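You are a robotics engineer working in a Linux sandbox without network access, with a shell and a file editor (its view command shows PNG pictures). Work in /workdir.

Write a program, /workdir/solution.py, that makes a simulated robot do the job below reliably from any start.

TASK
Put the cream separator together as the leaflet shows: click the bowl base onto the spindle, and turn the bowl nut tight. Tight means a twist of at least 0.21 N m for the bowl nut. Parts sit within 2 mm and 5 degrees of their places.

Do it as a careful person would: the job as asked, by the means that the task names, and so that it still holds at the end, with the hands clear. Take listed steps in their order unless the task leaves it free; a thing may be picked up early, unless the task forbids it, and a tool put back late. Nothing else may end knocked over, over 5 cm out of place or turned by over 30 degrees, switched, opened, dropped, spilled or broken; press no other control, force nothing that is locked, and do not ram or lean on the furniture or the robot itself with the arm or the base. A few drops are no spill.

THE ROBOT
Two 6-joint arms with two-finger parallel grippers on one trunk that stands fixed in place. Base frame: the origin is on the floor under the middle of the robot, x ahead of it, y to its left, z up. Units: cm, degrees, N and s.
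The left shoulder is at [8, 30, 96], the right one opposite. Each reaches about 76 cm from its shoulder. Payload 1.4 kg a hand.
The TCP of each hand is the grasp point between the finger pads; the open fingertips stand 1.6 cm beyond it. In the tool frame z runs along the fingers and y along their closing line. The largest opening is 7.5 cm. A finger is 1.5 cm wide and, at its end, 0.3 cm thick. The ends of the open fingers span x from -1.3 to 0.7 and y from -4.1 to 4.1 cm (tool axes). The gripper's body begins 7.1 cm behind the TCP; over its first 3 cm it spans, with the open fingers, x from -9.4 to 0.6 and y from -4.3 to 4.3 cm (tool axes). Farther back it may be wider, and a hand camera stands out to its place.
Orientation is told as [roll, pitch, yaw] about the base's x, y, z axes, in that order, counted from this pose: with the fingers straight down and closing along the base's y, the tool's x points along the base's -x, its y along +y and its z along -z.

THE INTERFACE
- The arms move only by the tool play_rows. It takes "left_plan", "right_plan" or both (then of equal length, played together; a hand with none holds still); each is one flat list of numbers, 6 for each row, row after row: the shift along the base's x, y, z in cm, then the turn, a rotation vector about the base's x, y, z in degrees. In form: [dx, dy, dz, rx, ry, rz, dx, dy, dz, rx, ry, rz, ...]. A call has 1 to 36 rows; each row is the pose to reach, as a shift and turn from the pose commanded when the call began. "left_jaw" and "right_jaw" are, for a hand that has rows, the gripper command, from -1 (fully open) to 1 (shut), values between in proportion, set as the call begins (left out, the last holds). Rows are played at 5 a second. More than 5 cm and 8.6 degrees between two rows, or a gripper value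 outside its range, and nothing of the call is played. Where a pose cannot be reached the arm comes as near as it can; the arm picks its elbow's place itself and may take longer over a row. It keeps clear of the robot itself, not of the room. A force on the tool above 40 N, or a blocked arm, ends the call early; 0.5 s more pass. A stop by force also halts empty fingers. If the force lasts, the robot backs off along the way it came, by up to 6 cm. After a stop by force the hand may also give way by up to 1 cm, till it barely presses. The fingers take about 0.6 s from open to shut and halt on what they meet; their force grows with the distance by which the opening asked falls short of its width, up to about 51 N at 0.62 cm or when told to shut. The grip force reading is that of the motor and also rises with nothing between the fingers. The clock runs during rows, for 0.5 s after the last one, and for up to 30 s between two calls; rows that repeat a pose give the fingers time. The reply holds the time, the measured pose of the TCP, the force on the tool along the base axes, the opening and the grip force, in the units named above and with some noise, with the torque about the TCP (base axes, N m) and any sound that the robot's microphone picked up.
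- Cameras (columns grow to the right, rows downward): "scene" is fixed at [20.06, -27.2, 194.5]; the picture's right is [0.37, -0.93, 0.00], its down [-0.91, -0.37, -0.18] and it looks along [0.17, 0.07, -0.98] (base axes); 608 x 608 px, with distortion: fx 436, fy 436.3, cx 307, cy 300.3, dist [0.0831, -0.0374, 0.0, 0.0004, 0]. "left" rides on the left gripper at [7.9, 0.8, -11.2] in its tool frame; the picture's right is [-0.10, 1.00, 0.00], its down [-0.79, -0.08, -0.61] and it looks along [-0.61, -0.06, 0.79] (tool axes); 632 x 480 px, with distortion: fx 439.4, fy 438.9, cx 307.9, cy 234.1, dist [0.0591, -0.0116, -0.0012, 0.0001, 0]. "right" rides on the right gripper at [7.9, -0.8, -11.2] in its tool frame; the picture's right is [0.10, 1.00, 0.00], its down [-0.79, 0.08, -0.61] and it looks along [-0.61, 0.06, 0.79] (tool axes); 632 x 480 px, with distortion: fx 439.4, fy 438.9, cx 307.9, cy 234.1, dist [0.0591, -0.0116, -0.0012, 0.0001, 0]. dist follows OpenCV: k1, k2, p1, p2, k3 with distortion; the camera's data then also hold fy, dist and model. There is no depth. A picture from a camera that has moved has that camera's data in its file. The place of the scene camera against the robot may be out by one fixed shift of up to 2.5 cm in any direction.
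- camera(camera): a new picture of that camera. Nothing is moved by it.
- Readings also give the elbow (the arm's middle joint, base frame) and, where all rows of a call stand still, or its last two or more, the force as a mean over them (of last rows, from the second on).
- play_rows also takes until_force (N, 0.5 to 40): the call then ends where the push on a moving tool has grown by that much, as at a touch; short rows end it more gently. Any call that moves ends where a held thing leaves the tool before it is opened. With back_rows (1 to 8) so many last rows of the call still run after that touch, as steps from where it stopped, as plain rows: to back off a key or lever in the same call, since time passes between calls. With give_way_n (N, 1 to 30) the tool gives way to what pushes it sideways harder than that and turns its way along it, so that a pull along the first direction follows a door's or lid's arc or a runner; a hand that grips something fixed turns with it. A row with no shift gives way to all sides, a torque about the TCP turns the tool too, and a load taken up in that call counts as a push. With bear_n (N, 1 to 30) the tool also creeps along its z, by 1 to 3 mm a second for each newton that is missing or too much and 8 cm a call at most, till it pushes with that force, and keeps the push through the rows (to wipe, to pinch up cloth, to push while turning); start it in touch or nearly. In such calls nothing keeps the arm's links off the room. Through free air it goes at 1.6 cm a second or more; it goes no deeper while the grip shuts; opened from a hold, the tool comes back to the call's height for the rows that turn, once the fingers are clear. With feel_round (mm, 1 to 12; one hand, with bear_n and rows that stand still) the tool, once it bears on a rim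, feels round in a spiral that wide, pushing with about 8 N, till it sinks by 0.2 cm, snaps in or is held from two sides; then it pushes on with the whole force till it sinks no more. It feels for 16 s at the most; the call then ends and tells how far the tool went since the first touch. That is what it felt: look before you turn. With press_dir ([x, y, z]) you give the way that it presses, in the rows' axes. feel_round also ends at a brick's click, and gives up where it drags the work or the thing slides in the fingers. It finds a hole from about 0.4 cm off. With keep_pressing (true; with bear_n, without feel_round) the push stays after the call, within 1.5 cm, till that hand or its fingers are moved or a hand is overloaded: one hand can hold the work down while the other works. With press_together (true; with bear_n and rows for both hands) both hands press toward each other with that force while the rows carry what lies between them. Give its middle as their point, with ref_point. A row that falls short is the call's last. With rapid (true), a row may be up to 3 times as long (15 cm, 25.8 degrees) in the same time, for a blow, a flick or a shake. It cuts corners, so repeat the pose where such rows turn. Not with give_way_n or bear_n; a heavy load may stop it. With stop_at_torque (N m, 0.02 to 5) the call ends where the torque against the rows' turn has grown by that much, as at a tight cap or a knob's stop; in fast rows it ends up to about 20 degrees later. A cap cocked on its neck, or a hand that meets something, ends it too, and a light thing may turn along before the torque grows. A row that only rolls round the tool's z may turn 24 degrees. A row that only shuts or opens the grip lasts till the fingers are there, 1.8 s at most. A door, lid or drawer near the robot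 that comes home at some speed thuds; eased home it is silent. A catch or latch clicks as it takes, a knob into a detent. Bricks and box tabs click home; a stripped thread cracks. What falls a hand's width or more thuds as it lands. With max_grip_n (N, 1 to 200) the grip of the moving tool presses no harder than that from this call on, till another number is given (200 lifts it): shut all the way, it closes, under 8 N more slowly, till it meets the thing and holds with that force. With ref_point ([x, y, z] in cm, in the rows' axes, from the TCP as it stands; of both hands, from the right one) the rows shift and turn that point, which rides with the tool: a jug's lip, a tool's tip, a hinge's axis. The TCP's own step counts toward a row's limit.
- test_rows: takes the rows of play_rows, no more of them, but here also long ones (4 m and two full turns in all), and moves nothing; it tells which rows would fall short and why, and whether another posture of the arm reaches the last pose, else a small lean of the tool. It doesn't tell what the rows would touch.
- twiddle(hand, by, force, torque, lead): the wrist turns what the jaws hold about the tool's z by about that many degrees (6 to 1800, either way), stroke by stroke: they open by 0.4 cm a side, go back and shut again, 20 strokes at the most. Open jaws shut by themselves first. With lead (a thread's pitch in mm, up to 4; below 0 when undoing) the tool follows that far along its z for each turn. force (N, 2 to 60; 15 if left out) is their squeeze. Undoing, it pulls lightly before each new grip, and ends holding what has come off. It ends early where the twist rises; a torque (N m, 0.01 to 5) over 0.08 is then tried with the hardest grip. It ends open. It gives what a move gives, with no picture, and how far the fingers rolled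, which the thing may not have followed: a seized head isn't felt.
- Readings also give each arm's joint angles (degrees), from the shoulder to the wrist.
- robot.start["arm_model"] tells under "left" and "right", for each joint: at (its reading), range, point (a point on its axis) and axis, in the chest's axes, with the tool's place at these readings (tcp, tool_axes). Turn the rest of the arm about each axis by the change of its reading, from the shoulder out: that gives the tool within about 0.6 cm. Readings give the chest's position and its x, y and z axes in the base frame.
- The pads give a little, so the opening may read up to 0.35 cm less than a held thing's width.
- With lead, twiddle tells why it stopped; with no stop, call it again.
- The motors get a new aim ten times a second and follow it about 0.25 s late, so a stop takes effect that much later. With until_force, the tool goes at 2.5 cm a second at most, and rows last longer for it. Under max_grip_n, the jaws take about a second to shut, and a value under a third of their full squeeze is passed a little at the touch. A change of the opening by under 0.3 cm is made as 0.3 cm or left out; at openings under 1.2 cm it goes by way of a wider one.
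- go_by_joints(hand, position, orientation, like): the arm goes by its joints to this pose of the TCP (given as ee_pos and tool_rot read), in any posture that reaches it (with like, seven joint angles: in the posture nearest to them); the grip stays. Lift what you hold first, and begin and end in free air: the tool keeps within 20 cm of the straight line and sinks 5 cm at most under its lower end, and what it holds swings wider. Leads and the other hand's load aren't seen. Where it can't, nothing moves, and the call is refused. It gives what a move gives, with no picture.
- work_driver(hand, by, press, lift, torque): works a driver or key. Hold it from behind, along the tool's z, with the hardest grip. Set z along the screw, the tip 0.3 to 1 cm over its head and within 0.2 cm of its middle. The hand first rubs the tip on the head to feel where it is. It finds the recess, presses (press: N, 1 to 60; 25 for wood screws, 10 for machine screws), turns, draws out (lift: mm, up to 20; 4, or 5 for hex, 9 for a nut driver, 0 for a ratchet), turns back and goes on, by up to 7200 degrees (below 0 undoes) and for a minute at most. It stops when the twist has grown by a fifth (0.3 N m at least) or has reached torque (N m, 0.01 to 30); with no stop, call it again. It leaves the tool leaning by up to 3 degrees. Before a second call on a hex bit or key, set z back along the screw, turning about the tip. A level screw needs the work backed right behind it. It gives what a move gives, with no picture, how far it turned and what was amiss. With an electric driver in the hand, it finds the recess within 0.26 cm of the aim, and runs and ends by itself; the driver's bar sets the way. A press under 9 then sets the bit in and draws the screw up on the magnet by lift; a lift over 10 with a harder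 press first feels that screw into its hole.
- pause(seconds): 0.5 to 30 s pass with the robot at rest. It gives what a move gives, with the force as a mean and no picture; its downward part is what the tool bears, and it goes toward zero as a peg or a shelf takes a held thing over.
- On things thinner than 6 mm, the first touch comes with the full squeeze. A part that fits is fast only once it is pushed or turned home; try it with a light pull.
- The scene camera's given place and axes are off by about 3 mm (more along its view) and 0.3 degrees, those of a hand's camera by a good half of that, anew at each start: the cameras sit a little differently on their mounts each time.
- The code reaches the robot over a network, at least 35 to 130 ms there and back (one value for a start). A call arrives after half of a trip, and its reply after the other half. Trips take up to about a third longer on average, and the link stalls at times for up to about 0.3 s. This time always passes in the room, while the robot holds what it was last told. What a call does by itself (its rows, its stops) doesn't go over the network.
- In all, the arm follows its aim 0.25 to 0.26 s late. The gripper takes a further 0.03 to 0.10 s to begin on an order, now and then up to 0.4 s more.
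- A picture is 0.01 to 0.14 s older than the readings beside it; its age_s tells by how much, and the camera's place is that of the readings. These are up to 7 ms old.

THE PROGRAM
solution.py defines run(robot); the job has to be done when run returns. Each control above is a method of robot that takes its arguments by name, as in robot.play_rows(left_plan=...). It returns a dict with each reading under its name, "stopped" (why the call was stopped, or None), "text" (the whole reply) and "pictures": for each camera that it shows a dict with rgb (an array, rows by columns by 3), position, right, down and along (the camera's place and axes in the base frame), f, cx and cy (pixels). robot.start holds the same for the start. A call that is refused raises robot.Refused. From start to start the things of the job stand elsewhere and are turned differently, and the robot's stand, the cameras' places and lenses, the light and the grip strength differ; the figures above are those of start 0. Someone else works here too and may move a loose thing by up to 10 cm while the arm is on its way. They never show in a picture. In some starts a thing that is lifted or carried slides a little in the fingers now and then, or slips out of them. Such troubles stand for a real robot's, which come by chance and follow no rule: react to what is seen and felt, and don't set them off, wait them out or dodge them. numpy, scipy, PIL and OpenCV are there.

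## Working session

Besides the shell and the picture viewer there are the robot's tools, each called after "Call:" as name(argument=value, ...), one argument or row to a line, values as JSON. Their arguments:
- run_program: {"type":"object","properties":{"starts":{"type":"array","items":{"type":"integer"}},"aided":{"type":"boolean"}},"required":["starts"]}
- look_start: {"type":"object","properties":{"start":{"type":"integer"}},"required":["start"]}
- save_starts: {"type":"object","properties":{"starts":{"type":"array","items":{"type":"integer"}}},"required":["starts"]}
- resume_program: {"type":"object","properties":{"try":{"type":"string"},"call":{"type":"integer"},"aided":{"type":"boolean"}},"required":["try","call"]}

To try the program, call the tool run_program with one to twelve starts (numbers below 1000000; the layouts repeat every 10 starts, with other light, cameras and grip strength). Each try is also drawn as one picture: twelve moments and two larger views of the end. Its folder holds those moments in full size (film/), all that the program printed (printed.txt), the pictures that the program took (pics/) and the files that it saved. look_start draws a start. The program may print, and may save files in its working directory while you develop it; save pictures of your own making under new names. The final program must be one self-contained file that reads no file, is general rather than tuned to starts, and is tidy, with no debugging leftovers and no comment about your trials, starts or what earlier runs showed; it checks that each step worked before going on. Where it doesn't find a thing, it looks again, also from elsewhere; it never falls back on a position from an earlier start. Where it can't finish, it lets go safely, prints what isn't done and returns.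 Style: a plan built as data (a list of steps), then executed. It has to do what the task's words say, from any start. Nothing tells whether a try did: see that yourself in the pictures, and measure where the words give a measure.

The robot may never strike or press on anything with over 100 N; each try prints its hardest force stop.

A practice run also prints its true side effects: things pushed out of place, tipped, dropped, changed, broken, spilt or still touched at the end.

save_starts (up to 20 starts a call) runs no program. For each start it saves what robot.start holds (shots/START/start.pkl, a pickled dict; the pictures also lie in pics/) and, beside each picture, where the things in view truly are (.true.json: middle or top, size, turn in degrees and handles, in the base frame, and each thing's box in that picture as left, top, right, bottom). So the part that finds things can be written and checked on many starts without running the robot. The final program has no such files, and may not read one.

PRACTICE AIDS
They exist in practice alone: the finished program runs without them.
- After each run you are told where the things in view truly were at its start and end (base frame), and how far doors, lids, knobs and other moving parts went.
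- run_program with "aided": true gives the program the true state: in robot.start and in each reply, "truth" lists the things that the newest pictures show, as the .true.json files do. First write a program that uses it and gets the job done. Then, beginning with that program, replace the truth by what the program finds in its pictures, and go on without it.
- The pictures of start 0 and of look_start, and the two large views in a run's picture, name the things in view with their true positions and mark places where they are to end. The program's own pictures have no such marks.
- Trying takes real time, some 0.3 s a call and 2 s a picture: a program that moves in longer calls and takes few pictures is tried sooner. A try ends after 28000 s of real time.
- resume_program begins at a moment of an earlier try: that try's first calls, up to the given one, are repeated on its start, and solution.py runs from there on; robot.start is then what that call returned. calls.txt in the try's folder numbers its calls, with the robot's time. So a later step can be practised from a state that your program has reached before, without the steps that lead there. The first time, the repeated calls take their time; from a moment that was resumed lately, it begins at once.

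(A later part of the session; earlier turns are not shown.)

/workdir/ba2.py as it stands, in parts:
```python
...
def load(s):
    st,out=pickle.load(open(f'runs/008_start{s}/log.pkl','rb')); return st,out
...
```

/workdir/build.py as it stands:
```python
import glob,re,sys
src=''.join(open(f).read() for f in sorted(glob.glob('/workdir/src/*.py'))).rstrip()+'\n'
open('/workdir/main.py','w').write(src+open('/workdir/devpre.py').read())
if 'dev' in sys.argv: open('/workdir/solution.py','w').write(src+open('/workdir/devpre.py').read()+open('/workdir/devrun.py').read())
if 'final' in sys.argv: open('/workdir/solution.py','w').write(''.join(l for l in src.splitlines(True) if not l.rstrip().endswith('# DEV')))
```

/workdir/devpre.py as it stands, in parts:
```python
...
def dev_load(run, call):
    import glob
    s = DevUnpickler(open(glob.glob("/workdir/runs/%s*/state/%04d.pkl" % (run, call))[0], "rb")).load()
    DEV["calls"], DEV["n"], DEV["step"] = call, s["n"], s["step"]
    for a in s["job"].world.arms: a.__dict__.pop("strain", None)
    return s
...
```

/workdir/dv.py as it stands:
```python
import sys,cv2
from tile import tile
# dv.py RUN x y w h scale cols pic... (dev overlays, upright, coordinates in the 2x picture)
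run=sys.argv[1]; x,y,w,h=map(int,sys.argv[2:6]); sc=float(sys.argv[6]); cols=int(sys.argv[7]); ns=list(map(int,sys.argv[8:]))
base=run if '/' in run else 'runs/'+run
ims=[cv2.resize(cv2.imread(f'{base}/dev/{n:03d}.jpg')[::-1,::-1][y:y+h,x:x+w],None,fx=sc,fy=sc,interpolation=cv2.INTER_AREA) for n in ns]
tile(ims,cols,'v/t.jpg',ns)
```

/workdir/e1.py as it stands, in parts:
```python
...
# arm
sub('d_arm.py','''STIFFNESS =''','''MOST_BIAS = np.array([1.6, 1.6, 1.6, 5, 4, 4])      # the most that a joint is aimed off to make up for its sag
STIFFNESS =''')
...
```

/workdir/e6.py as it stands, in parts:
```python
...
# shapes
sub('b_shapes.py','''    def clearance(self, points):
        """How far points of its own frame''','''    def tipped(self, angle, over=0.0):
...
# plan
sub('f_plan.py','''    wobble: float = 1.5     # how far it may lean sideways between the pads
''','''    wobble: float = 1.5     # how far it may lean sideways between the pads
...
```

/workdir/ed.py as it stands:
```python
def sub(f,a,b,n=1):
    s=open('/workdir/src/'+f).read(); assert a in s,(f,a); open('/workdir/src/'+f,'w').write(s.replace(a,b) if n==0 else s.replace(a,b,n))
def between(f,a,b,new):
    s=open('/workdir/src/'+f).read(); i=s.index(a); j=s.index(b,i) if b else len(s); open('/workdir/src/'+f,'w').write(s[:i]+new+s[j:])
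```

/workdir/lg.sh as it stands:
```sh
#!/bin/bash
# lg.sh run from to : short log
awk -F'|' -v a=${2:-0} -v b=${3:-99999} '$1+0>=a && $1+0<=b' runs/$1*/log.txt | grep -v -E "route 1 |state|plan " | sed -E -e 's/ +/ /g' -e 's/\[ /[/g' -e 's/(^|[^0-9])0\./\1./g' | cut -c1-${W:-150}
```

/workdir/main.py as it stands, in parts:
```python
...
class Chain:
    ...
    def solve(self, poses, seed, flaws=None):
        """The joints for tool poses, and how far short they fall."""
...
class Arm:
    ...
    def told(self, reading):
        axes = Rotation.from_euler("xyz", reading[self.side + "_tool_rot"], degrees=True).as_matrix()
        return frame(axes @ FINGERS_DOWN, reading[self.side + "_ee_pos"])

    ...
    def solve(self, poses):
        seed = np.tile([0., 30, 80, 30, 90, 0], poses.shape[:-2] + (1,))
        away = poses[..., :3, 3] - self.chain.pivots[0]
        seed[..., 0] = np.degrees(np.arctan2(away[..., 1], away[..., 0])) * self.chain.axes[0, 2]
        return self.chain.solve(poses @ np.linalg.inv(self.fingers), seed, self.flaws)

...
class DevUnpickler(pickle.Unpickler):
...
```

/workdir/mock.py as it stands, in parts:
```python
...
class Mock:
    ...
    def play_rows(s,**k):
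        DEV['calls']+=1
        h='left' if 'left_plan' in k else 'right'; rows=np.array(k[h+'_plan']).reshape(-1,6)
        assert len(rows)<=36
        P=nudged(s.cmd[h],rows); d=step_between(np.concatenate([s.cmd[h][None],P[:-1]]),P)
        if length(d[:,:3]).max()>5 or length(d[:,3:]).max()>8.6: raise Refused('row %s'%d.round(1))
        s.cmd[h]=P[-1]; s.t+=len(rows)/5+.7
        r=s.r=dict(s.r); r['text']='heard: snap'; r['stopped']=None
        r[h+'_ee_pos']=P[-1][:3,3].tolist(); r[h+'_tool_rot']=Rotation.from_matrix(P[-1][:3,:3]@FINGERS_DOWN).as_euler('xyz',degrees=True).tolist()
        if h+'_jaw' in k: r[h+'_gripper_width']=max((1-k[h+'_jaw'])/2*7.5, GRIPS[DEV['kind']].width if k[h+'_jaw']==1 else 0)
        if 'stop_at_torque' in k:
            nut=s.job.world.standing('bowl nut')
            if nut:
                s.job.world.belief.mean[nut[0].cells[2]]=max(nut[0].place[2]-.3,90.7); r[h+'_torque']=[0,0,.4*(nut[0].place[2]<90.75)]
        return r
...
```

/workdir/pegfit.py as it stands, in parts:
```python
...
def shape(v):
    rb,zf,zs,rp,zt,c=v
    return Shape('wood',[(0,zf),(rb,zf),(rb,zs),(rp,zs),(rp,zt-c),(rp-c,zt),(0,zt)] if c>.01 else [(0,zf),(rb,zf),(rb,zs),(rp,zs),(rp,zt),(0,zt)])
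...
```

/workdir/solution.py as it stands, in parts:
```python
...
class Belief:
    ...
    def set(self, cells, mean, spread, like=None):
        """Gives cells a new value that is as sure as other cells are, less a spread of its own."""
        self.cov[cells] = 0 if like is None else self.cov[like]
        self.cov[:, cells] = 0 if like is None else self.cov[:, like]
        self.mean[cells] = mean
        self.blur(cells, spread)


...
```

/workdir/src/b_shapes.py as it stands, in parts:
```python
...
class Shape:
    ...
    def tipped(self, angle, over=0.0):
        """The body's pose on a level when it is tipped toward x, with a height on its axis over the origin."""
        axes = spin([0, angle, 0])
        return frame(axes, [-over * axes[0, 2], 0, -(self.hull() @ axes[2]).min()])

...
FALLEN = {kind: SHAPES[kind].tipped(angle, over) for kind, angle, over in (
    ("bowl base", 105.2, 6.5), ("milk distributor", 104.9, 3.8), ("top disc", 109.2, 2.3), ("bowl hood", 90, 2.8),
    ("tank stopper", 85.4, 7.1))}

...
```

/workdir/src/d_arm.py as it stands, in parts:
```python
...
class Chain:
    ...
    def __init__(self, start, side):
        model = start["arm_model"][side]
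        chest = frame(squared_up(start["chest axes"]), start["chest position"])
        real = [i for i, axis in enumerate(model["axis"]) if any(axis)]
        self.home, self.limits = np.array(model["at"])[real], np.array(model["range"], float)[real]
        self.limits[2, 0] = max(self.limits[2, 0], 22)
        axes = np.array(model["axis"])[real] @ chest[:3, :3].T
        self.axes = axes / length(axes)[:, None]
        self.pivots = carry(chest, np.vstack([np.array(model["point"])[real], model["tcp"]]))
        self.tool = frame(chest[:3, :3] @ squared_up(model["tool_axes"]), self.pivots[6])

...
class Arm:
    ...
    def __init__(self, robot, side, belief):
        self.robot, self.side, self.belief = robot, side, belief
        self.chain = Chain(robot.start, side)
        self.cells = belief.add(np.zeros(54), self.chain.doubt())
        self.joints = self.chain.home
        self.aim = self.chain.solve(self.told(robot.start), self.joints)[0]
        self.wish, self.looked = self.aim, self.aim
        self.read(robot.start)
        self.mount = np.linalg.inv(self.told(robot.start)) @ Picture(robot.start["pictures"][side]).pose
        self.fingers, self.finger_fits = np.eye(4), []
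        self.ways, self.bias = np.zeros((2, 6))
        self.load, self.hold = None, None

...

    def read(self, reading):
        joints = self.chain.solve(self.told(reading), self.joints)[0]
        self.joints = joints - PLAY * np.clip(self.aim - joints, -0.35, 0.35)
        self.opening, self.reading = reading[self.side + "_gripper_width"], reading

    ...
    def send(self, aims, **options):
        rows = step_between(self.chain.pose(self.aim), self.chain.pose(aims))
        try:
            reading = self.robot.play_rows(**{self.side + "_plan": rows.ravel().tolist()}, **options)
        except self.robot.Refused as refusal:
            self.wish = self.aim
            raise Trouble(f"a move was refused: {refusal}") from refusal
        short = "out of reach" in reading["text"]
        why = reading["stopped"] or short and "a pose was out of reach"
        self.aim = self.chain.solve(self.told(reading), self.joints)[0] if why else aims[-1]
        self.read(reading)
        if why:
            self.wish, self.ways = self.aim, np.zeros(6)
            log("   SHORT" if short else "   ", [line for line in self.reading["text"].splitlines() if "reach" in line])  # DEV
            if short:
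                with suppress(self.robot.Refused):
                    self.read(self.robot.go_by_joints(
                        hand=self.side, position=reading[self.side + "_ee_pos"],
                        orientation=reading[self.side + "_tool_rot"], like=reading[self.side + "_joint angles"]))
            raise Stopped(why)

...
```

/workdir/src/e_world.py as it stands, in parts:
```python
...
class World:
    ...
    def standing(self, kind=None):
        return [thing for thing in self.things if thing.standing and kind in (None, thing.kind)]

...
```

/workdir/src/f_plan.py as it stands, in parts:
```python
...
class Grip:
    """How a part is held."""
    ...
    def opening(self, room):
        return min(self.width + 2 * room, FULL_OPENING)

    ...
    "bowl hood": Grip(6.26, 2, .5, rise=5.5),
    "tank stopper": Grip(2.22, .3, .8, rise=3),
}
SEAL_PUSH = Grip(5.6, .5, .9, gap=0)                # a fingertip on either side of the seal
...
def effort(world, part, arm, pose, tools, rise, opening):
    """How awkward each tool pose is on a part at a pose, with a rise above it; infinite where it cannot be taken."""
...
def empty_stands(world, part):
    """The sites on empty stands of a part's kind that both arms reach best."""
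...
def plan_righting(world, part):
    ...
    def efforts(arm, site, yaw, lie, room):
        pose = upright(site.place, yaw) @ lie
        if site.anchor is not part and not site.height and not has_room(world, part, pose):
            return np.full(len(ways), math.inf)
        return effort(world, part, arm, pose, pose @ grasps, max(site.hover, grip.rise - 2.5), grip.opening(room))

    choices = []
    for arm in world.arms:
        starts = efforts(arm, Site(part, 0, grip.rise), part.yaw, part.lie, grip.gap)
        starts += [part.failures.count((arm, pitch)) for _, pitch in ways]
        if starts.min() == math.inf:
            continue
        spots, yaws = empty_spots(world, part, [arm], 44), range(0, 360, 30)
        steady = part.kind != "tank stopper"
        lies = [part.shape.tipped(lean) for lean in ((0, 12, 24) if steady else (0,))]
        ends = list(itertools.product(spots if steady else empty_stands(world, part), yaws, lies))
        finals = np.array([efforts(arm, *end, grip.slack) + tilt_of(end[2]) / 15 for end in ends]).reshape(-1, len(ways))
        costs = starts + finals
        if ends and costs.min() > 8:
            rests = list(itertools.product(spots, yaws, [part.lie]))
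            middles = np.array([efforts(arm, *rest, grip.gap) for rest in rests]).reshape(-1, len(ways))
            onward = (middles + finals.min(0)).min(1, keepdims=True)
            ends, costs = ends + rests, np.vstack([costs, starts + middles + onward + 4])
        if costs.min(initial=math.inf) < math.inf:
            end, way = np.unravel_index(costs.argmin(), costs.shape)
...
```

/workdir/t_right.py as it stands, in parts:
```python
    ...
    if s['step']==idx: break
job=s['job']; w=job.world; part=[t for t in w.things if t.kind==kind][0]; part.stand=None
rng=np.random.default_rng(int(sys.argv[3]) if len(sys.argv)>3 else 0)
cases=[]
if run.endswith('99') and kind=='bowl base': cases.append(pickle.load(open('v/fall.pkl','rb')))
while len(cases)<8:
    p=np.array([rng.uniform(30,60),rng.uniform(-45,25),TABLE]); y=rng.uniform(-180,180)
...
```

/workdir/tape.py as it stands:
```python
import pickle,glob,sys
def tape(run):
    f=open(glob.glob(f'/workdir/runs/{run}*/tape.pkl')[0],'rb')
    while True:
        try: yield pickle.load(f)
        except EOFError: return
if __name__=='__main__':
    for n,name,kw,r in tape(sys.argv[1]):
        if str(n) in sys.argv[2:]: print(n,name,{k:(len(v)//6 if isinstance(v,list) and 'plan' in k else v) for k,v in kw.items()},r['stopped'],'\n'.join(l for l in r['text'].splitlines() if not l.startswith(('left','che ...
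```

```bash
cd /workdir && python3 - <<'E'
from t_load import *
st=sorted(glob.glob('runs/030_start94/state/*.pkl'))[-1]; print(glob.glob('runs/030_start94/state/*.pkl'))
job=DevUnpickler(open(sorted(glob.glob('runs/030_start94/state/*.pkl'))[1],'rb')).load()['job']; a=job.world.arms[1]; print(a.side,a.chain.limits.T)
q=None
for n,name,kw,r in tape('030_start94'):
    if 70<=n<=79 and 'left_ee_pos' in r:
        real=np.delete(r['left_joint angles'],2)
        if q is None: q=real
        q,s=a.chain.solve(a.told(r),q); print(n,real,q,s,a.chain.solve(a.told(r),real))
E
```

```text
['runs/030_start94/state/0057.pkl', 'runs/030_start94/state/0037.pkl']
left [[-148.  -88.   22.  -88.    2. -118.]
 [ 173.  118.  175.   88.  178.  118.]]
70 [ 40.8  59.   68.7  32.5  57.1 -57.5] [ 40.79  59.    68.55  32.63  57.12 -57.58] 0.0002569767441342864 (array([ 40.79,  59.  ,  68.55,  32.63,  57.12, -57.58]), np.float64(0.0002569767441342864))
71 [ 40.8  59.3  68.7  32.6  57.1 -57.6] [ 40.81  59.26  68.73  32.52  57.18 -57.51] 4.150464732899716e-06 (array([ 40.81,  59.26,  68.73,  32.52,  57.18, -57.51]), np.float64(0.00010999395185369785))
72 [ 40.8  59.3  68.7  32.6  57.1 -57.6] [ 40.76  59.28  68.7   32.57  57.17 -57.57] 8.667219226469144e-05 (array([ 40.76,  59.28,  68.7 ,  32.57,  57.17, -57.57]), np.float64(4.9652307381020246e-05))
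73 [ 40.8  55.7  66.7  39.   57.1 -57.4] [ 40.72  55.72  66.61  39.12  57.04 -57.53] 2.068203843880564e-05 (array([ 40.72,  55.72,  66.61,  39.12,  57.04, -57.53]), np.float64(0.00023954947320543575))
75 [-30.7  49.4  78.2  77.4  48.3  48.9] [170.8  118.   175.   -44.45 116.66 -47.69] 30.213661235886267 (array([-30.71,  49.41,  78.25,  77.43,  48.31,  48.85]), np.float64(3.5568261950973386e-05))
76 [-30.9  53.7  80.4  71.5  48.1  48.9] [149.8  118.   175.   -49.19 141.66 -42.72] 29.416289999342695 (array([-30.94,  53.76,  80.31,  71.58,  48.07,  48.85]), np.float64(0.00014642937704348872))
77 [-29.   56.9  81.6  68.4  49.3  50.1] [173.   118.   169.16 -33.91 120.03 -26.89] 29.174979960545148 (array([-28.94,  56.88,  81.53,  68.45,  49.3 ,  50.06]), np.float64(9.632173731162484e-05))
78 [-29.8  56.1  81.3  68.6  48.3  50.9] [149.94 118.   173.54 -46.38 145.03 -37.5 ] 29.44894454499355 (array([-29.83,  56.07,  81.28,  68.55,  48.19,  50.86]), np.float64(9.153790990487832e-05))
79 [-30.5  55.2  81.1  69.   47.8  51.7] [173.   118.   169.91 -33.53 120.03 -25.45] 29.250218644746283 (array([-30.49,  55.26,  80.94,  69.15,  47.9 ,  51.59]), np.float64(0.00022679481243701886))
```

```bash
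cd /workdir && python3 - <<'E'
from ed import *
sub('d_arm.py',"""        real = [i for i, axis in enumerate(model["axis"]) if any(axis)]
""","""        real = self.real = [i for i, axis in enumerate(model["axis"]) if any(axis)]
""")
sub('d_arm.py',"""        self.joints = self.chain.home
        self.aim = self.chain.solve(self.told(robot.start), self.joints)[0]
        self.wish, self.looked = self.aim, self.aim
""","""        self.aim = self.wish = self.looked = self.angles(robot.start)
""")
sub('d_arm.py',"""    def read(self, reading):
        joints = self.chain.solve(self.told(reading), self.joints)[0]
""","""    def angles(self, reading):
        \"\"\"The joints in a reading, as finely as the tool's pose tells them.\"\"\"
        return self.chain.solve(self.told(reading), np.array(reading[self.side + "_joint angles"])[self.chain.real])[0]

    def read(self, reading):
        joints = self.angles(reading)
""")
sub('d_arm.py',"self.aim = self.chain.solve(self.told(reading), self.joints)[0] if why else aims[-1]","self.aim = self.angles(reading) if why else aims[-1]")
s=open('mock.py').read()
s=s.replace("""        if h+'_jaw' in k:""","""        for p in P: s.q[h]=s.ch[h].solve(p,s.q[h])[0]
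        r[h+'_joint angles']=np.insert(s.q[h],2,0).tolist()
        if h+'_jaw' in k:""")
open('mock.py','w').write(s)
s=open('devpre.py').read()
s=s.replace("""a.__dict__.pop("strain", None)""","""a.__dict__.pop("strain", None); a.chain.real = [0, 1, 3, 4, 5, 6]""")
open('devpre.py','w').write(s)
E
python3 build.py; W=170 ./lg.sh 030_start92 148 152; python3 dv.py 030_start92 0 0 1264 960 0.5 2 46 48
```

```text
148|p47 look right jump [. -.04 -.01 .04 .01 -.08] unit61
148|p47 load .74 moved [.17 -.22 -.09 .57 .68 -1.66] tilt 86.13 opening 2.11
148|p47 route 7 .0
150|p47 settle [.14 -.01 .15] err [-.12 .23 -.32 .6 -.36 -.16] bias [.08 -.06 .16 -.33 .06 .03]
151|p47 picture not matched 
151|p48 look right jump [. . . -. . .] 
151|p48 load .75 moved [-.04 .1 .1 -.22 -.51 .6 ] tilt .54 opening 2.09
151|p48 TROUBLE the holder is not where it was
152|p48 route 5 .0
```

View /workdir/v/t.jpg

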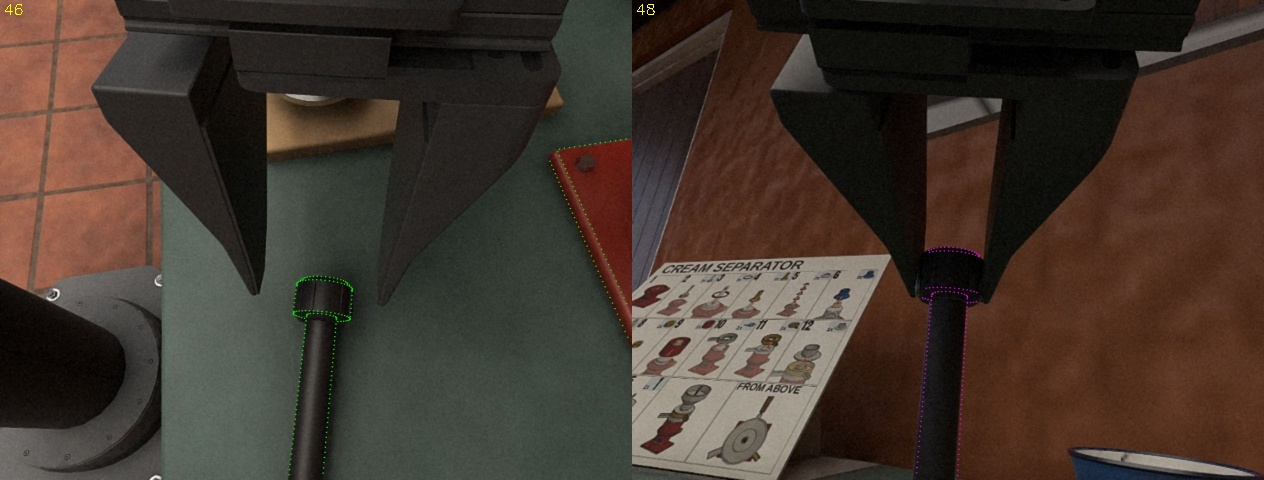

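```bash
cd /workdir && python3 - <<'E'
from ed import *
sub('f_plan.py',"""        return effort(world, part, arm, pose, pose @ grasps, max(site.hover, grip.rise - 2.5), grip.opening(room))
""","""        costs = effort(world, part, arm, pose, pose @ grasps, max(site.hover, grip.rise - 2.5), grip.opening(room))
        blind = (pose @ grasps @ arm.mount)[:, 2, 2] > -0.1
        return np.where(blind & bool(site.height), math.inf, costs)
""")
s=open('t_right.py').read().replace("job=s['job']; w=job.world;","job=s['job']; w=job.world\nfor t in w.standing('holder'): t.seen=True\n").replace("\n part=","\npart=").replace("len(cases)<8","len(cases)<6")
open('t_right.py','w').write(s)
E
python3 build.py; (OMP_NUM_THREADS=1 timeout 250 python3 t_right.py 027_start92 "tank stopper" > v/o2.txt 2>&1 & OMP_NUM_THREADS=1 timeout 280 python3 mock.py 20 25 > m1.txt 2>&1; wait; cat v/o2.txt m1.txt | cut -c1-220)
```

```text
[ 49. -26.] -165 NONE t 2.5 MB 104
[58. 12.] -179 NONE t 2.4 MB 104
[ 56. -43.] 83 NONE t 2.5 MB 104
[ 39. -15.] -170 NONE t 4.8 MB 104
[ 48. -21.] -39 NONE t 5.8 MB 104
[ 57. -29.] 44 NONE t 3.6 MB 104
20 cpu 76 sim 1122 calls 500
25 cpu 98 sim 1244 calls 533
```

```bash
cd /workdir && python3 - <<'E'
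from ed import *
sub('f_plan.py',"""        costs = effort(world, part, arm, pose, pose @ grasps, max(site.hover, grip.rise - 2.5), grip.opening(room))
        blind = (pose @ grasps @ arm.mount)[:, 2, 2] > -0.1
        return np.where(blind & bool(site.height), math.inf, costs)
""","""        return effort(world, part, arm, pose, pose @ grasps, max(site.hover, grip.rise - 2.5), grip.opening(room))
""")
sub('f_plan.py',"if site.anchor is not part and not site.height and not has_room","if site.anchor is not part and not has_room")
sub('f_plan.py',"""        steady = part.kind != "tank stopper"
        lies = [part.shape.tipped(lean) for lean in ((0, 12, 24) if steady else (0,))]
        ends = list(itertools.product(spots if steady else empty_stands(world, part), yaws, lies))
""","""        ends = list(itertools.product(spots, yaws, [part.shape.tipped(lean) for lean in (0, 12, 24)]))
""")
sub('f_plan.py',"""    "tank stopper": Grip(2.22, .3, .8, rise=3),
""","")
sub('b_shapes.py',""", ("bowl hood", 90, 2.8),
    ("tank stopper", 85.4, 7.1))}""",""", ("bowl hood", 90, 2.8))}""")
E
rm -rf src_bak8; cp -r src src_bak8; python3 build.py; python3 build.py final; python3 -m pyflakes solution.py 2>&1 | head; grep -n -E "log\(|dev_|DEV|traceback" solution.py; python3 -c "
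import ast,sys
t=ast.parse(open('solution.py').read()); import runpy; g=runpy.run_path('solution.py'); print('ok',len(open('solution.py').read().splitlines()))"; awk 'length>122' solution.py | wc -l
```

```text
python3.13: No module named pyflakes
315:# Each colour as log(red / green), log(blue / green) and log(brightness / the table's), then their spreads.
471:            r, g, b = np.moveaxis(np.log(values.astype(np.float32) + 4), -1, 0)
ok 2276
5
```

```bash
cd /workdir && cat > lint.py <<'E'
import dis,runpy,builtins,ast,re,collections
src=open('solution.py').read(); g=runpy.run_path('solution.py')
def walk(c):
    yield c
    for k in c.co_consts:
        if hasattr(k,'co_code'): yield from walk(k)
for c in walk(compile(src,'s','exec')):
    for i in dis.get_instructions(c):
        if i.opname=='LOAD_GLOBAL' and i.argval not in g and not hasattr(builtins,i.argval): print('undefined',i.argval,c.co_name)
    st={i.argval for i in dis.get_instructions(c) if i.opname=='STORE_FAST'}
    ld=set()
    for i in dis.get_instructions(c):
        if 'LOAD_FAST' in i.opname: ld|=set(i.argval) if isinstance(i.argval,tuple) else {i.argval}
    for v in st-ld:
        if v!='_': print('unused local',v,c.co_name)
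words=collections.Counter(re.findall(r'\w+',src))
for n in ast.walk(ast.parse(src)):
    if isinstance(n,(ast.FunctionDef,ast.ClassDef)) and words[n.name]<2 and n.name not in('run',) and not n.name.startswith('__'): print('unused def',n.name)
for k in g:
    if k.isupper() and words[k]<2: print('unused const',k)
for i,l in enumerate(src.splitlines(),1):
    if len(l)>122: print('long',i,len(l))
E
python3 lint.py; cp solution.py final_a.py
```

```text
long 445 126
long 970 124
long 1285 124
long 1360 125
long 2239 129
```

Call:
run_program(
  starts=[102,103,104,105,106,107,108,109,110,111],
)

```text
start 102: the program ran to its end; ended at 1832 s after 765 calls; force stops 0; side effects: none; picture: runs/031_start102/film.png
truly, at the start (base frame, cm): bowl seal middle [43.5, -38.0, 76.2], turned -90.0 degrees; milk distributor middle [48.2, -12.0, 76.7], turned -88.0 degrees; cone disc middle [42.5, 23.4, 76.7], turned -89.0 degrees; cone disc middle [42.7, 15.2, 76.7], turned -89.0 degrees; cone disc middle [42.9, 7.0, 76.7], turned -89.0 degrees; cone disc middle [43.1, -1.2, 76.7], turned -89.0 degrees; cone disc middle [50.7, 23.6, 76.7], turned -89.0 degrees; cone disc middle [50.9, 15.4, 76.7], turned -89.0 degrees; cone disc middle [51.1, 7.2, 76.7], turned -89.0 degrees; top disc middle [51.3, -1.0, 77.6], turned -89.0 degrees; bowl hood middle [43.2, -48.2, 77.6], turned -121.0 degrees; bowl guard middle [54.4, -28.1, 76.7], turned -98.0 degrees; skim spout middle [67.4, 6.5, 75.2], turned 73.0 degrees; cream spout middle [70.6, -29.3, 75.2], turned -73.0 degrees; float chamber middle [57.5, -41.5, 76.2], turned -90.0 degrees; milk float middle [54.0, -57.5, 75.0], turned -101.0 degrees
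truly, at the end (base frame, cm): bowl guard middle [58.4, -12.9, 84.5], turned -88.0 degrees; skim spout middle [57.1, -10.6, 88.0], turned 118.0 degrees; cream spout middle [57.4, -14.8, 90.0], turned -119.0 degrees; float chamber middle [58.5, -12.9, 93.0], turned -60.0 degrees; milk tank middle [58.6, -12.9, 97.9], turned -130.0 degrees; tank stopper middle [58.4, -12.9, 99.4], turned -62.0 degrees; seal rest middle [43.5, -38.0, 75.0], turned -90.0 degrees
Trying again, as the skim spout is not where it was.

start 103: the program ran to its end; ended at 1252 s after 470 calls; force stops 0; side effects: none; picture: runs/031_start103/film.png
truly, at the start (base frame, cm): bowl seal middle [41.2, -36.4, 76.2], turned -77.0 degrees; milk distributor middle [46.1, -11.9, 76.7], turned -81.0 degrees; cone disc middle [40.9, 28.4, 76.7], turned -90.0 degrees; cone disc middle [40.9, 20.2, 76.7], turned -90.0 degrees; cone disc middle [41.0, 12.0, 76.7], turned -90.0 degrees; cone disc middle [41.0, 3.8, 76.7], turned -90.0 degrees; cone disc middle [49.1, 28.5, 76.7], turned -90.0 degrees; cone disc middle [49.1, 20.3, 76.7], turned -90.0 degrees; cone disc middle [49.2, 12.1, 76.7], turned -90.0 degrees; top disc middle [49.2, 3.9, 77.6], turned -90.0 degrees; bowl hood middle [40.8, -47.1, 77.6], turned -99.0 degrees; bowl guard middle [54.1, -27.2, 76.7], turned -87.0 degrees; skim spout middle [65.3, 5.7, 75.2], turned 74.0 degrees; cream spout middle [76.4, -29.5, 75.2], turned -112.0 degrees; float chamber middle [57.5, -42.1, 76.2], turned -83.0 degrees; milk float middle [47.4, -55.4, 75.0], turned -90.0 degrees
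truly, at the end (base frame, cm): bowl seal middle [58.4, -13.0, 83.2], turned -16.0 degrees; milk distributor middle [58.4, -13.0, 86.6], turned -83.0 degrees; cone disc middle [40.8, 28.4, 76.7], turned -90.0 degrees; cone disc middle [78.8, -26.5, 76.3], turned 78.0 degrees; cone disc middle [49.0, 28.4, 76.7], turned -90.0 degrees; cone disc middle [49.1, 20.2, 76.7], turned -90.0 degrees; cone disc middle [58.5, -13.0, 85.8], turned -114.0 degrees; top disc middle [49.2, 3.8, 77.6], turned -90.0 degrees; bowl hood middle [40.8, -47.1, 77.6], turned -99.0 degrees; bowl guard middle [61.5, -29.0, 76.7], turned -87.0 degrees; skim spout middle [65.3, 5.7, 75.2], turned 74.0 degrees; cream spout middle [76.4, -29.5, 75.2], turned -112.0 degrees; float chamber middle [57.5, -42.1, 76.2], turned -83.0 degrees; milk float middle [47.4, -55.4, 75.0], turned -90.0 degrees; milk tank middle [64.1, 25.5, 77.3], turned -85.0 degrees; tank stopper middle [70.5, -53.9, 78.7], turned -75.0 degrees
Trying again, as stopped in row 25 (right hand): the held thing left the tool; the commanded pose is now the measured one.
Trying again, as stopped in row 17 (right hand): the held thing left the tool; the commanded pose is now the measured one.
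Trying again, as the cone disc is not where it was.
Trying again, as the cone disc is not to be seen standing on the table.
Trying again, as the cone disc is not to be seen standing on the table.
Trying again, as the cone disc is not to be seen standing on the table.
Trying again, as the cone disc is not to be seen standing on the table.
Stopped, as the cone disc is not to be seen standing on the table. Not done: cone disc, cone disc, cone disc, cone disc, top disc, bowl hood, bowl nut, bowl guard, skim spout, cream spout, float chamber, milk float, milk tank, tank stopper.

start 104: the program ran to its end; ended at 1928 s after 799 calls; force stops 0; side effects: none; picture: runs/031_start104/film.png
truly, at the start (base frame, cm): bowl seal middle [42.9, -39.1, 76.2], turned -99.0 degrees; milk distributor middle [40.1, -19.0, 76.7], turned -84.0 degrees; cone disc middle [42.2, 23.8, 76.7], turned -89.0 degrees; cone disc middle [42.3, 15.6, 76.7], turned -89.0 degrees; cone disc middle [42.4, 7.4, 76.7], turned -89.0 degrees; cone disc middle [42.5, -0.8, 76.7], turned -89.0 degrees; cone disc middle [50.4, 23.9, 76.7], turned -89.0 degrees; cone disc middle [50.5, 15.7, 76.7], turned -89.0 degrees; cone disc middle [50.6, 7.5, 76.7], turned -89.0 degrees; top disc middle [50.7, -0.7, 77.6], turned -89.0 degrees; bowl hood middle [40.7, -49.3, 77.6], turned -90.0 degrees; bowl guard middle [54.0, -27.3, 76.7], turned -94.0 degrees; skim spout middle [65.0, 5.7, 75.2], turned 74.0 degrees; cream spout middle [73.3, -33.9, 75.2], turned -89.0 degrees; float chamber middle [54.0, -41.8, 76.2], turned -92.0 degrees; milk float middle [55.8, -52.3, 75.0], turned -105.0 degrees
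truly, at the end (base frame, cm): bowl seal middle [58.4, -13.0, 83.3], turned -34.0 degrees; milk distributor middle [58.5, -13.1, 86.6], turned -83.0 degrees; cone disc middle [58.5, -13.1, 87.0], turned -112.0 degrees; cone disc middle [58.5, -13.1, 86.2], turned -112.0 degrees; cone disc middle [43.0, -1.4, 76.8], turned -135.0 degrees; cone disc middle [58.5, -13.1, 86.6], turned -112.0 degrees; cone disc middle [58.5, -13.1, 85.8], turned -82.0 degrees; top disc middle [50.7, -0.9, 77.6], turned -89.0 degrees; bowl hood middle [40.7, -49.3, 77.6], turned -90.0 degrees; bowl guard middle [54.0, -27.3, 76.7], turned -94.0 degrees; skim spout middle [65.0, 5.7, 75.2], turned 74.0 degrees; cream spout middle [73.3, -33.9, 75.2], turned -89.0 degrees; float chamber middle [54.0, -41.8, 76.2], turned -92.0 degrees; milk float middle [55.8, -52.3, 75.0], turned -105.0 degrees; milk tank middle [62.1, 35.3, 77.3], turned -111.0 degrees; tank stopper middle [68.2, -55.5, 78.7], turned -118.0 degrees
Trying again, as the cone disc does not go down to its place.
Trying again, as the cone disc is not where it was.
Trying again, as the cone disc is not to be seen standing on the table.
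Trying again, as the cone disc is not to be seen standing on the table.
Trying again, as the cone disc is not to be seen standing on the table.
Trying again, as the cone disc is not to be seen standing on the table.
Trying again, as the cone disc is not to be seen standing on the table.
Stopped, as the cone disc is not to be seen standing on the table. Not done: cone disc, top disc, bowl hood, bowl nut, bowl guard, skim spout, cream spout, float chamber, milk float, milk tank, tank stopper.

start 105: the program ran to its end; ended at 2175 s after 940 calls; force stops 0; side effects: none; picture: runs/031_start105/film.png
truly, at the start (base frame, cm): bowl seal middle [42.3, -37.1, 76.2], turned -93.0 degrees; milk distributor middle [43.1, -19.2, 76.7], turned -88.0 degrees; cone disc middle [40.8, 22.4, 76.7], turned -92.0 degrees; cone disc middle [40.6, 14.2, 76.7], turned -92.0 degrees; cone disc middle [40.4, 6.0, 76.7], turned -92.0 degrees; cone disc middle [40.2, -2.2, 76.7], turned -92.0 degrees; cone disc middle [49.0, 22.2, 76.7], turned -92.0 degrees; cone disc middle [48.8, 14.0, 76.7], turned -92.0 degrees; cone disc middle [48.6, 5.8, 76.7], turned -92.0 degrees; top disc middle [48.4, -2.4, 77.6], turned -92.0 degrees; bowl hood middle [44.0, -48.4, 77.6], turned -99.0 degrees; bowl guard middle [54.9, -26.8, 76.7], turned -112.0 degrees; skim spout middle [63.4, 6.8, 75.2], turned 77.0 degrees; cream spout middle [77.2, -23.6, 75.2], turned -67.0 degrees; float chamber middle [57.0, -42.5, 76.2], turned -94.0 degrees; milk float middle [62.4, -57.4, 75.0], turned -57.0 degrees
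truly, at the end (base frame, cm): 
Trying again, as the cream spout does not sit in its place.
Trying again, as stopped in row 20 (right hand): the held thing left the tool; the commanded pose is now the measured one.
Trying again, as the milk float is not to be seen standing on the table.
Trying again, as the milk float is not to be seen standing on the table.
Trying again, as the milk float is not to be seen standing on the table.
Trying again, as the milk float is not to be seen standing on the table.
Trying again, as the milk float is not to be seen standing on the table.
Trying again, as the milk float is not to be seen standing on the table.
Stopped, as the milk float is not to be seen standing on the table. Not done: milk float, milk tank, tank stopper.

start 106: the program ran to its end; ended at 1873 s after 816 calls; force stops 0; side effects: none; picture: runs/031_start106/film.png
truly, at the start (base frame, cm): bowl seal middle [43.8, -38.2, 76.2], turned -95.0 degrees; milk distributor middle [39.9, -19.4, 76.7], turned -84.0 degrees; cone disc middle [43.7, 26.1, 76.7], turned -96.0 degrees; cone disc middle [42.9, 17.9, 76.7], turned -96.0 degrees; cone disc middle [42.1, 9.8, 76.7], turned -96.0 degrees; cone disc middle [41.3, 1.6, 76.7], turned -96.0 degrees; cone disc middle [51.9, 25.2, 76.7], turned -96.0 degrees; cone disc middle [51.0, 17.1, 76.7], turned -96.0 degrees; cone disc middle [50.2, 8.9, 76.7], turned -96.0 degrees; top disc middle [49.4, 0.8, 77.6], turned -96.0 degrees; bowl hood middle [42.3, -48.4, 77.6], turned -112.0 degrees; bowl guard middle [56.0, -28.0, 76.7], turned -94.0 degrees; skim spout middle [64.9, 4.5, 75.2], turned 70.0 degrees; cream spout middle [76.1, -25.2, 75.2], turned -109.0 degrees; float chamber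 middle [57.7, -43.0, 76.2], turned -90.0 degrees; milk float middle [55.0, -54.6, 75.0], turned -114.0 degrees
truly, at the end (base frame, cm): bowl guard middle [58.4, -13.0, 84.5], turned -85.0 degrees; skim spout middle [57.0, -10.7, 88.0], turned 120.0 degrees; cream spout middle [57.5, -14.9, 90.0], turned -118.0 degrees; float chamber middle [58.5, -13.0, 93.0], turned -59.0 degrees; milk tank middle [58.5, -13.0, 97.9], turned -154.0 degrees; tank stopper middle [58.4, -13.0, 99.4], turned -61.0 degrees; seal rest middle [43.8, -38.2, 75.0], turned -95.0 degrees
Trying again, as the milk distributor is not where it was.
Trying again, as the bowl hood has slid in the fingers.
Trying again, as stopped in row 12 (right hand): the held thing left the tool; the commanded pose is now the measured one.
Trying again, as stopped in row 7 (left hand): the held thing left the tool; the commanded pose is now the measured one.

start 107: the program ran to its end; ended at 2333 s after 1049 calls; force stops 1, the hardest at 46 N; side effects: none; picture: runs/031_start107/film.png
truly, at the start (base frame, cm): bowl seal middle [44.6, -38.9, 76.2], turned -80.0 degrees; milk distributor middle [48.7, -18.2, 76.7], turned -85.0 degrees; cone disc middle [42.4, 31.0, 76.7], turned -89.0 degrees; cone disc middle [42.6, 22.8, 76.7], turned -89.0 degrees; cone disc middle [42.7, 14.6, 76.7], turned -89.0 degrees; cone disc middle [42.9, 6.4, 76.7], turned -89.0 degrees; cone disc middle [50.6, 31.1, 76.7], turned -89.0 degrees; cone disc middle [50.8, 22.9, 76.7], turned -89.0 degrees; cone disc middle [50.9, 14.7, 76.7], turned -89.0 degrees; top disc middle [51.1, 6.6, 77.6], turned -89.0 degrees; bowl hood middle [45.0, -49.4, 77.6], turned -84.0 degrees; bowl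 guard middle [56.1, -29.3, 76.7], turned -91.0 degrees; skim spout middle [67.2, 3.1, 75.2], turned 40.0 degrees; cream spout middle [73.5, -30.5, 75.2], turned -73.0 degrees; float chamber middle [57.5, -43.0, 76.2], turned -91.0 degrees; milk float middle [55.8, -53.4, 75.0], turned -88.0 degrees
truly, at the end (base frame, cm): bowl seal middle [57.5, -12.5, 83.5], turned -3.0 degrees; milk distributor middle [48.7, -18.2, 76.7], turned -85.0 degrees; cone disc middle [42.4, 31.0, 76.7], turned -89.0 degrees; cone disc middle [42.6, 22.8, 76.7], turned -89.0 degrees; cone disc middle [42.7, 14.6, 76.7], turned -89.0 degrees; cone disc middle [42.9, 6.4, 76.7], turned -89.0 degrees; cone disc middle [50.6, 31.1, 76.7], turned -89.0 degrees; cone disc middle [50.8, 22.9, 76.7], turned -89.0 degrees; cone disc middle [50.9, 14.7, 76.7], turned -89.0 degrees; top disc middle [51.1, 6.6, 77.6], turned -89.0 degrees; bowl hood middle [45.0, -49.4, 77.6], turned -84.0 degrees; bowl guard middle [56.1, -29.3, 76.7], turned -91.0 degrees; skim spout middle [67.2, 3.1, 75.2], turned 40.0 degrees; cream spout middle [73.5, -30.5, 75.2], turned -73.0 degrees; float chamber middle [57.5, -43.0, 76.2], turned -91.0 degrees; milk float middle [55.8, -53.4, 75.0], turned -88.0 degrees
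Trying again, as the bowl seal does not go home.
Trying again, as the bowl seal does not go home.
Trying again, as the bowl seal does not go home.
Trying again, as the bowl seal does not go home.
Trying again, as the bowl seal does not go home.
Trying again, as the hand does not come to rest over its place.
Trying again, as the hand does not come to rest over its place.
Stopped, as the hand does not come to rest over its place. Not done: bowl seal, milk distributor, cone disc, cone disc, cone disc, cone disc, cone disc, cone disc, cone disc, top disc, bowl hood, bowl nut, bowl guard, skim spout, cream spout, float chamber, milk float, milk tank, tank stopper.

start 108: the program ran to its end; ended at 2167 s after 916 calls; force stops 0; side effects: none; picture: runs/031_start108/film.png
truly, at the start (base frame, cm): bowl seal middle [44.1, -37.6, 76.2], turned -79.0 degrees; milk distributor middle [46.7, -17.5, 76.7], turned -94.0 degrees; cone disc middle [44.0, 28.4, 76.7], turned -91.0 degrees; cone disc middle [43.9, 20.2, 76.7], turned -91.0 degrees; cone disc middle [43.7, 12.0, 76.7], turned -91.0 degrees; cone disc middle [43.5, 3.8, 76.7], turned -91.0 degrees; cone disc middle [52.2, 28.2, 76.7], turned -91.0 degrees; cone disc middle [52.1, 20.0, 76.7], turned -91.0 degrees; cone disc middle [51.9, 11.8, 76.7], turned -91.0 degrees; top disc middle [51.7, 3.6, 77.6], turned -91.0 degrees; bowl hood middle [41.0, -49.1, 77.6], turned -95.0 degrees; bowl guard middle [55.2, -27.5, 76.7], turned -92.0 degrees; skim spout middle [64.9, 4.5, 75.2], turned 70.0 degrees; cream spout middle [73.8, -26.9, 75.2], turned -79.0 degrees; float chamber middle [59.7, -42.6, 76.2], turned -92.0 degrees; milk float middle [52.1, -57.1, 75.0], turned -112.0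 degrees
truly, at the end (base frame, cm): bowl guard middle [58.4, -13.0, 84.5], turned -85.0 degrees; skim spout middle [57.3, -10.6, 88.0], turned 118.0 degrees; cream spout middle [57.6, -14.8, 90.0], turned -120.0 degrees; float chamber middle [58.6, -12.9, 93.0], turned -61.0 degrees; milk tank middle [58.7, -12.9, 97.9], turned -135.0 degrees; tank stopper middle [58.6, -13.0, 99.4], turned -57.0 degrees

start 109: the program ran to its end; ended at 1504 s after 563 calls; force stops 0; side effects: none; picture: runs/031_start109/film.png
truly, at the start (base frame, cm): bowl seal middle [41.1, -37.4, 76.2], turned -93.0 degrees; milk distributor middle [45.8, -6.9, 76.7], turned -84.0 degrees; cone disc middle [42.3, 31.1, 76.7], turned -88.0 degrees; cone disc middle [42.6, 22.9, 76.7], turned -88.0 degrees; cone disc middle [43.0, 14.7, 76.7], turned -88.0 degrees; cone disc middle [43.3, 6.5, 76.7], turned -88.0 degrees; cone disc middle [50.5, 31.5, 76.7], turned -88.0 degrees; cone disc middle [50.8, 23.3, 76.7], turned -88.0 degrees; cone disc middle [51.2, 15.1, 76.7], turned -88.0 degrees; top disc middle [51.5, 6.9, 77.6], turned -88.0 degrees; bowl hood middle [40.8, -47.0, 77.6], turned -90.0 degrees; bowl guard middle [55.7, -28.9, 76.7], turned -93.0 degrees; skim spout middle [67.1, 2.9, 75.2], turned 41.0 degrees; cream spout middle [79.1, -26.3, 75.2], turned -117.0 degrees; float chamber middle [62.9, -42.1, 76.2], turned -86.0 degrees; milk float middle [64.4, -55.9, 75.0], turned -54.0 degrees
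truly, at the end (base frame, cm): bowl seal middle [58.4, -13.0, 83.2], turned -29.0 degrees; milk distributor middle [58.5, -13.0, 86.6], turned -94.0 degrees; cone disc middle [43.3, -12.2, 74.7], turned 69.0 degrees; cone disc middle [50.3, 31.2, 76.7], turned -88.0 degrees; cone disc middle [58.5, -13.1, 86.6], turned -128.0 degrees; top disc middle [51.3, 6.7, 77.6], turned -88.0 degrees; bowl hood middle [40.8, -47.0, 77.6], turned -90.0 degrees; bowl guard middle [55.7, -28.9, 76.7], turned -93.0 degrees; skim spout middle [67.1, 2.9, 75.2], turned 41.0 degrees; cream spout middle [79.1, -26.3, 75.2], turned -117.0 degrees; float chamber middle [62.9, -42.1, 76.2], turned -86.0 degrees; milk float middle [64.4, -55.9, 75.0], turned -54.0 degrees; milk tank middle [66.3, 25.8, 77.3], turned -104.0 degrees; tank stopper middle [52.1, -45.5, 78.7], turned -84.0 degrees; bowl base middle [58.5, -13.0, 87.1], turned -53.0 degrees; bowl nut middle [41.8, -58.7, 74.6], turned -81.0 degrees
Trying again, as stopped in row 16 (right hand): the held thing left the tool; the commanded pose is now the measured one.
Trying again, as the cone disc is not to be seen standing on the table.
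Trying again, as the cone disc is not to be seen standing on the table.
Trying again, as the cone disc is not to be seen standing on the table.
Trying again, as the cone disc is not to be seen standing on the table.
Trying again, as the cone disc is not to be seen standing on the table.
Trying again, as the cone disc is not to be seen standing on the table.
Stopped, as the cone disc is not to be seen standing on the table. Not done: cone disc, cone disc, top disc, bowl hood, bowl nut, bowl guard, skim spout, cream spout, float chamber, milk float, milk tank, tank stopper.

start 110: the program ran to its end; ended at 1458 s after 625 calls; force stops 0; side effects: none; picture: runs/031_start110/film.png
truly, at the start (base frame, cm): bowl seal middle [31.9, -59.2, 76.2], turned -75.0 degrees; milk distributor middle [33.2, -32.4, 76.7], turned -112.0 degrees; cone disc middle [32.5, 1.7, 76.7], turned -95.0 degrees; cone disc middle [31.7, -6.5, 76.7], turned -95.0 degrees; cone disc middle [30.9, -14.6, 76.7], turned -95.0 degrees; cone disc middle [30.1, -22.8, 76.7], turned -95.0 degrees; cone disc middle [40.6, 0.9, 76.7], turned -95.0 degrees; cone disc middle [39.8, -7.2, 76.7], turned -95.0 degrees; cone disc middle [39.1, -15.4, 76.7], turned -95.0 degrees; top disc middle [38.3, -23.6, 77.6], turned -95.0 degrees; bowl hood middle [30.6, -68.6, 77.6], turned -89.0 degrees; bowl guard middle [44.2, -48.3, 76.7], turned -95.0 degrees; skim spout middle [54.8, -14.8, 75.2], turned 73.0 degrees; cream spout middle [68.1, -42.8, 75.2], turned -79.0 degrees; float chamber middle [47.7, -61.7, 76.2], turned -92.0 degrees; milk float middle [53.1, -74.6, 75.0], turned -54.0 degrees
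truly, at the end (base frame, cm): milk distributor middle [48.5, -33.0, 86.6], turned -113.0 degrees; cone disc middle [48.5, -33.0, 87.0], turned -142.0 degrees; cone disc middle [48.5, -33.1, 85.7], turned -129.0 degrees; cone disc middle [48.5, -33.1, 85.4], turned -124.0 degrees; cone disc middle [48.5, -33.1, 85.0], turned -119.0 degrees; cone disc middle [48.5, -33.0, 87.4], turned -143.0 degrees; cone disc middle [48.5, -33.0, 86.6], turned -112.0 degrees; cone disc middle [48.5, -33.0, 86.2], turned -112.0 degrees; top disc middle [48.5, -33.0, 88.7], turned -107.0 degrees; bowl guard middle [48.5, -33.0, 84.5], turned -75.0 degrees; skim spout middle [47.2, -30.6, 88.0], turned 119.0 degrees; cream spout middle [47.6, -34.8, 90.0], turned -117.0 degrees; float chamber middle [48.6, -33.0, 93.0], turned -52.0 degrees; milk tank middle [48.6, -33.0, 97.9], turned -128.0 degrees; tank stopper middle [48.5, -33.0, 99.4], turned -85.0 degrees; bowl base middle [48.5, -33.0, 87.1], turned -42.0 degrees

start 111: the program ran to its end; ended at 1719 s after 716 calls; force stops 0; side effects: none; picture: runs/031_start111/film.png
truly, at the start (base frame, cm): bowl seal middle [42.1, -37.8, 76.2], turned -77.0 degrees; milk distributor middle [40.1, -20.8, 76.7], turned -85.0 degrees; cone disc middle [43.0, 26.0, 76.7], turned -90.0 degrees; cone disc middle [43.0, 17.8, 76.7], turned -90.0 degrees; cone disc middle [43.1, 9.6, 76.7], turned -90.0 degrees; cone disc middle [43.2, 1.4, 76.7], turned -90.0 degrees; cone disc middle [51.2, 26.1, 76.7], turned -90.0 degrees; cone disc middle [51.2, 17.9, 76.7], turned -90.0 degrees; cone disc middle [51.3, 9.7, 76.7], turned -90.0 degrees; top disc middle [51.4, 1.5, 77.6], turned -90.0 degrees; bowl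 hood middle [40.1, -48.2, 77.6], turned -91.0 degrees; bowl guard middle [54.6, -28.4, 76.7], turned -85.0 degrees; skim spout middle [66.7, 3.8, 75.2], turned 60.0 degrees; cream spout middle [74.5, -29.0, 75.2], turned -62.0 degrees; float chamber middle [54.6, -41.7, 76.2], turned -90.0 degrees; milk float middle [60.0, -54.9, 75.0], turned -101.0 degrees
truly, at the end (base frame, cm): bowl guard middle [58.5, -13.0, 84.5], turned -77.0 degrees; skim spout middle [57.2, -10.6, 88.0], turned 118.0 degrees; cream spout middle [57.6, -14.8, 90.0], turned -120.0 degrees; float chamber middle [58.6, -13.0, 93.0], turned -58.0 degrees; milk tank middle [58.8, -13.0, 97.9], turned -125.0 degrees; tank stopper middle [58.7, -13.0, 99.4], turned -43.0 degrees; seal rest middle [42.1, -37.8, 75.0], turned -77.0 degrees
```

```bash
cd /workdir; ls runs/031_start103 runs/031_start103/film; ls runs/031_start103/pics | tail -5; ls runs/031_start103/pics | wc -l; head -3 runs/031_start103/calls.txt; cat sl2.py; python3 sl2.py 2>&1 | tail -40 | cut -c1-200
```

```text
runs/031_start103:
calls.txt
film
film.png
pics
printed.txt
solution.py

runs/031_start103/film:
00_0s.png
01_51s.png
02_100s.png
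03_149s.png
04_233s.png
05_324s.png
06_507s.png
07_648s.png
08_771s.png
09_898s.png
10_1085s.png
11_1252s.png
519_left.png
521_left.json
521_left.png
523_left.json
523_left.png
336
1 3.4 s play_rows
2 8.2 s play_rows
3 8.3 s camera
import sys,re,glob
for d in sorted(glob.glob('runs/0[12]*/log.txt')):
    L=open(d).read().splitlines(); leg=None; n=0; out=[]
    for i,l in enumerate(L):
        m=re.search(r'LEG (\w+ \w+) (\w+)',l)
        if m: leg=m[1]; n+=1; 
        if 'TROUBLE' in l and 'left the tool' in l:
            f=[re.sub(' +',' ',x.split('FIND')[1].split('[')[1].split(']')[0]) for x in L[i:i+4] if 'FIND' in x][:1]
            nxt=[x for x in L[i+1:] if 'LEG' in x or 'TROUBLE' in x][:1]
            out.append('%s@%s %s %s'%(leg,l.split('|')[0],f,'ok' if nxt and 'LEG' in nxt[0] else 'LOST'))
    if n>=10 or out: print(d[5:].split('/')[0],n,out)
023_start51 13 []
023_start52 16 []
023_start53 24 []
023_start55 21 []
023_start56 28 []
023_start57 26 []
023_start59 19 []
024_start63 11 []
024_start65 11 []
024_start66 10 []
024_start67 11 ["cream spout@154 [' 55.65 -30.51 85.93'] ok"]
024_start69 11 []
025_start70 22 []
025_start71 27 []
025_start72 26 []
025_start73 12 []
025_start74 14 []
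025_start75 23 []
025_start76 28 []
025_start77 25 []
025_start78 26 []
025_start79 25 []
026_start80 24 ["skim spout@536 [' 54.65 -17.86 94.22'] ok"]
026_start81 25 ["milk tank@647 ['68.11 22.82 83.64'] ok"]
026_start82 25 ["top disc@358 [' 49.82 -16.22 94.78'] ok"]
026_start83 24 []
026_start84 23 []
026_start85 22 []
026_start86 15 ["bowl guard@507 [' 50.32 -19.9 92.1 '] LOST"]
026_start87 28 ["milk distributor@140 [' 48.26 -18.42 78.06'] ok", 'cone disc@388 [] ok', "milk tank@841 ['51.56 28.07 82.45'] LOST"]
026_start88 25 []
026_start89 20 []
027_start100 9 ["milk distributor@173 [' 41.23 -32.5 95.91'] ok"]
027_start92 24 []
027_start93 23 []
027_start94 24 []
027_start97 26 []
027_start98 24 []
027_start99 1 ["bowl base@34 [' 47.53 -17.13 85.45'] LOST"]
028_start99 3 ["bowl base@36 [' 47.65 -16.72 85.52'] ok"]
```

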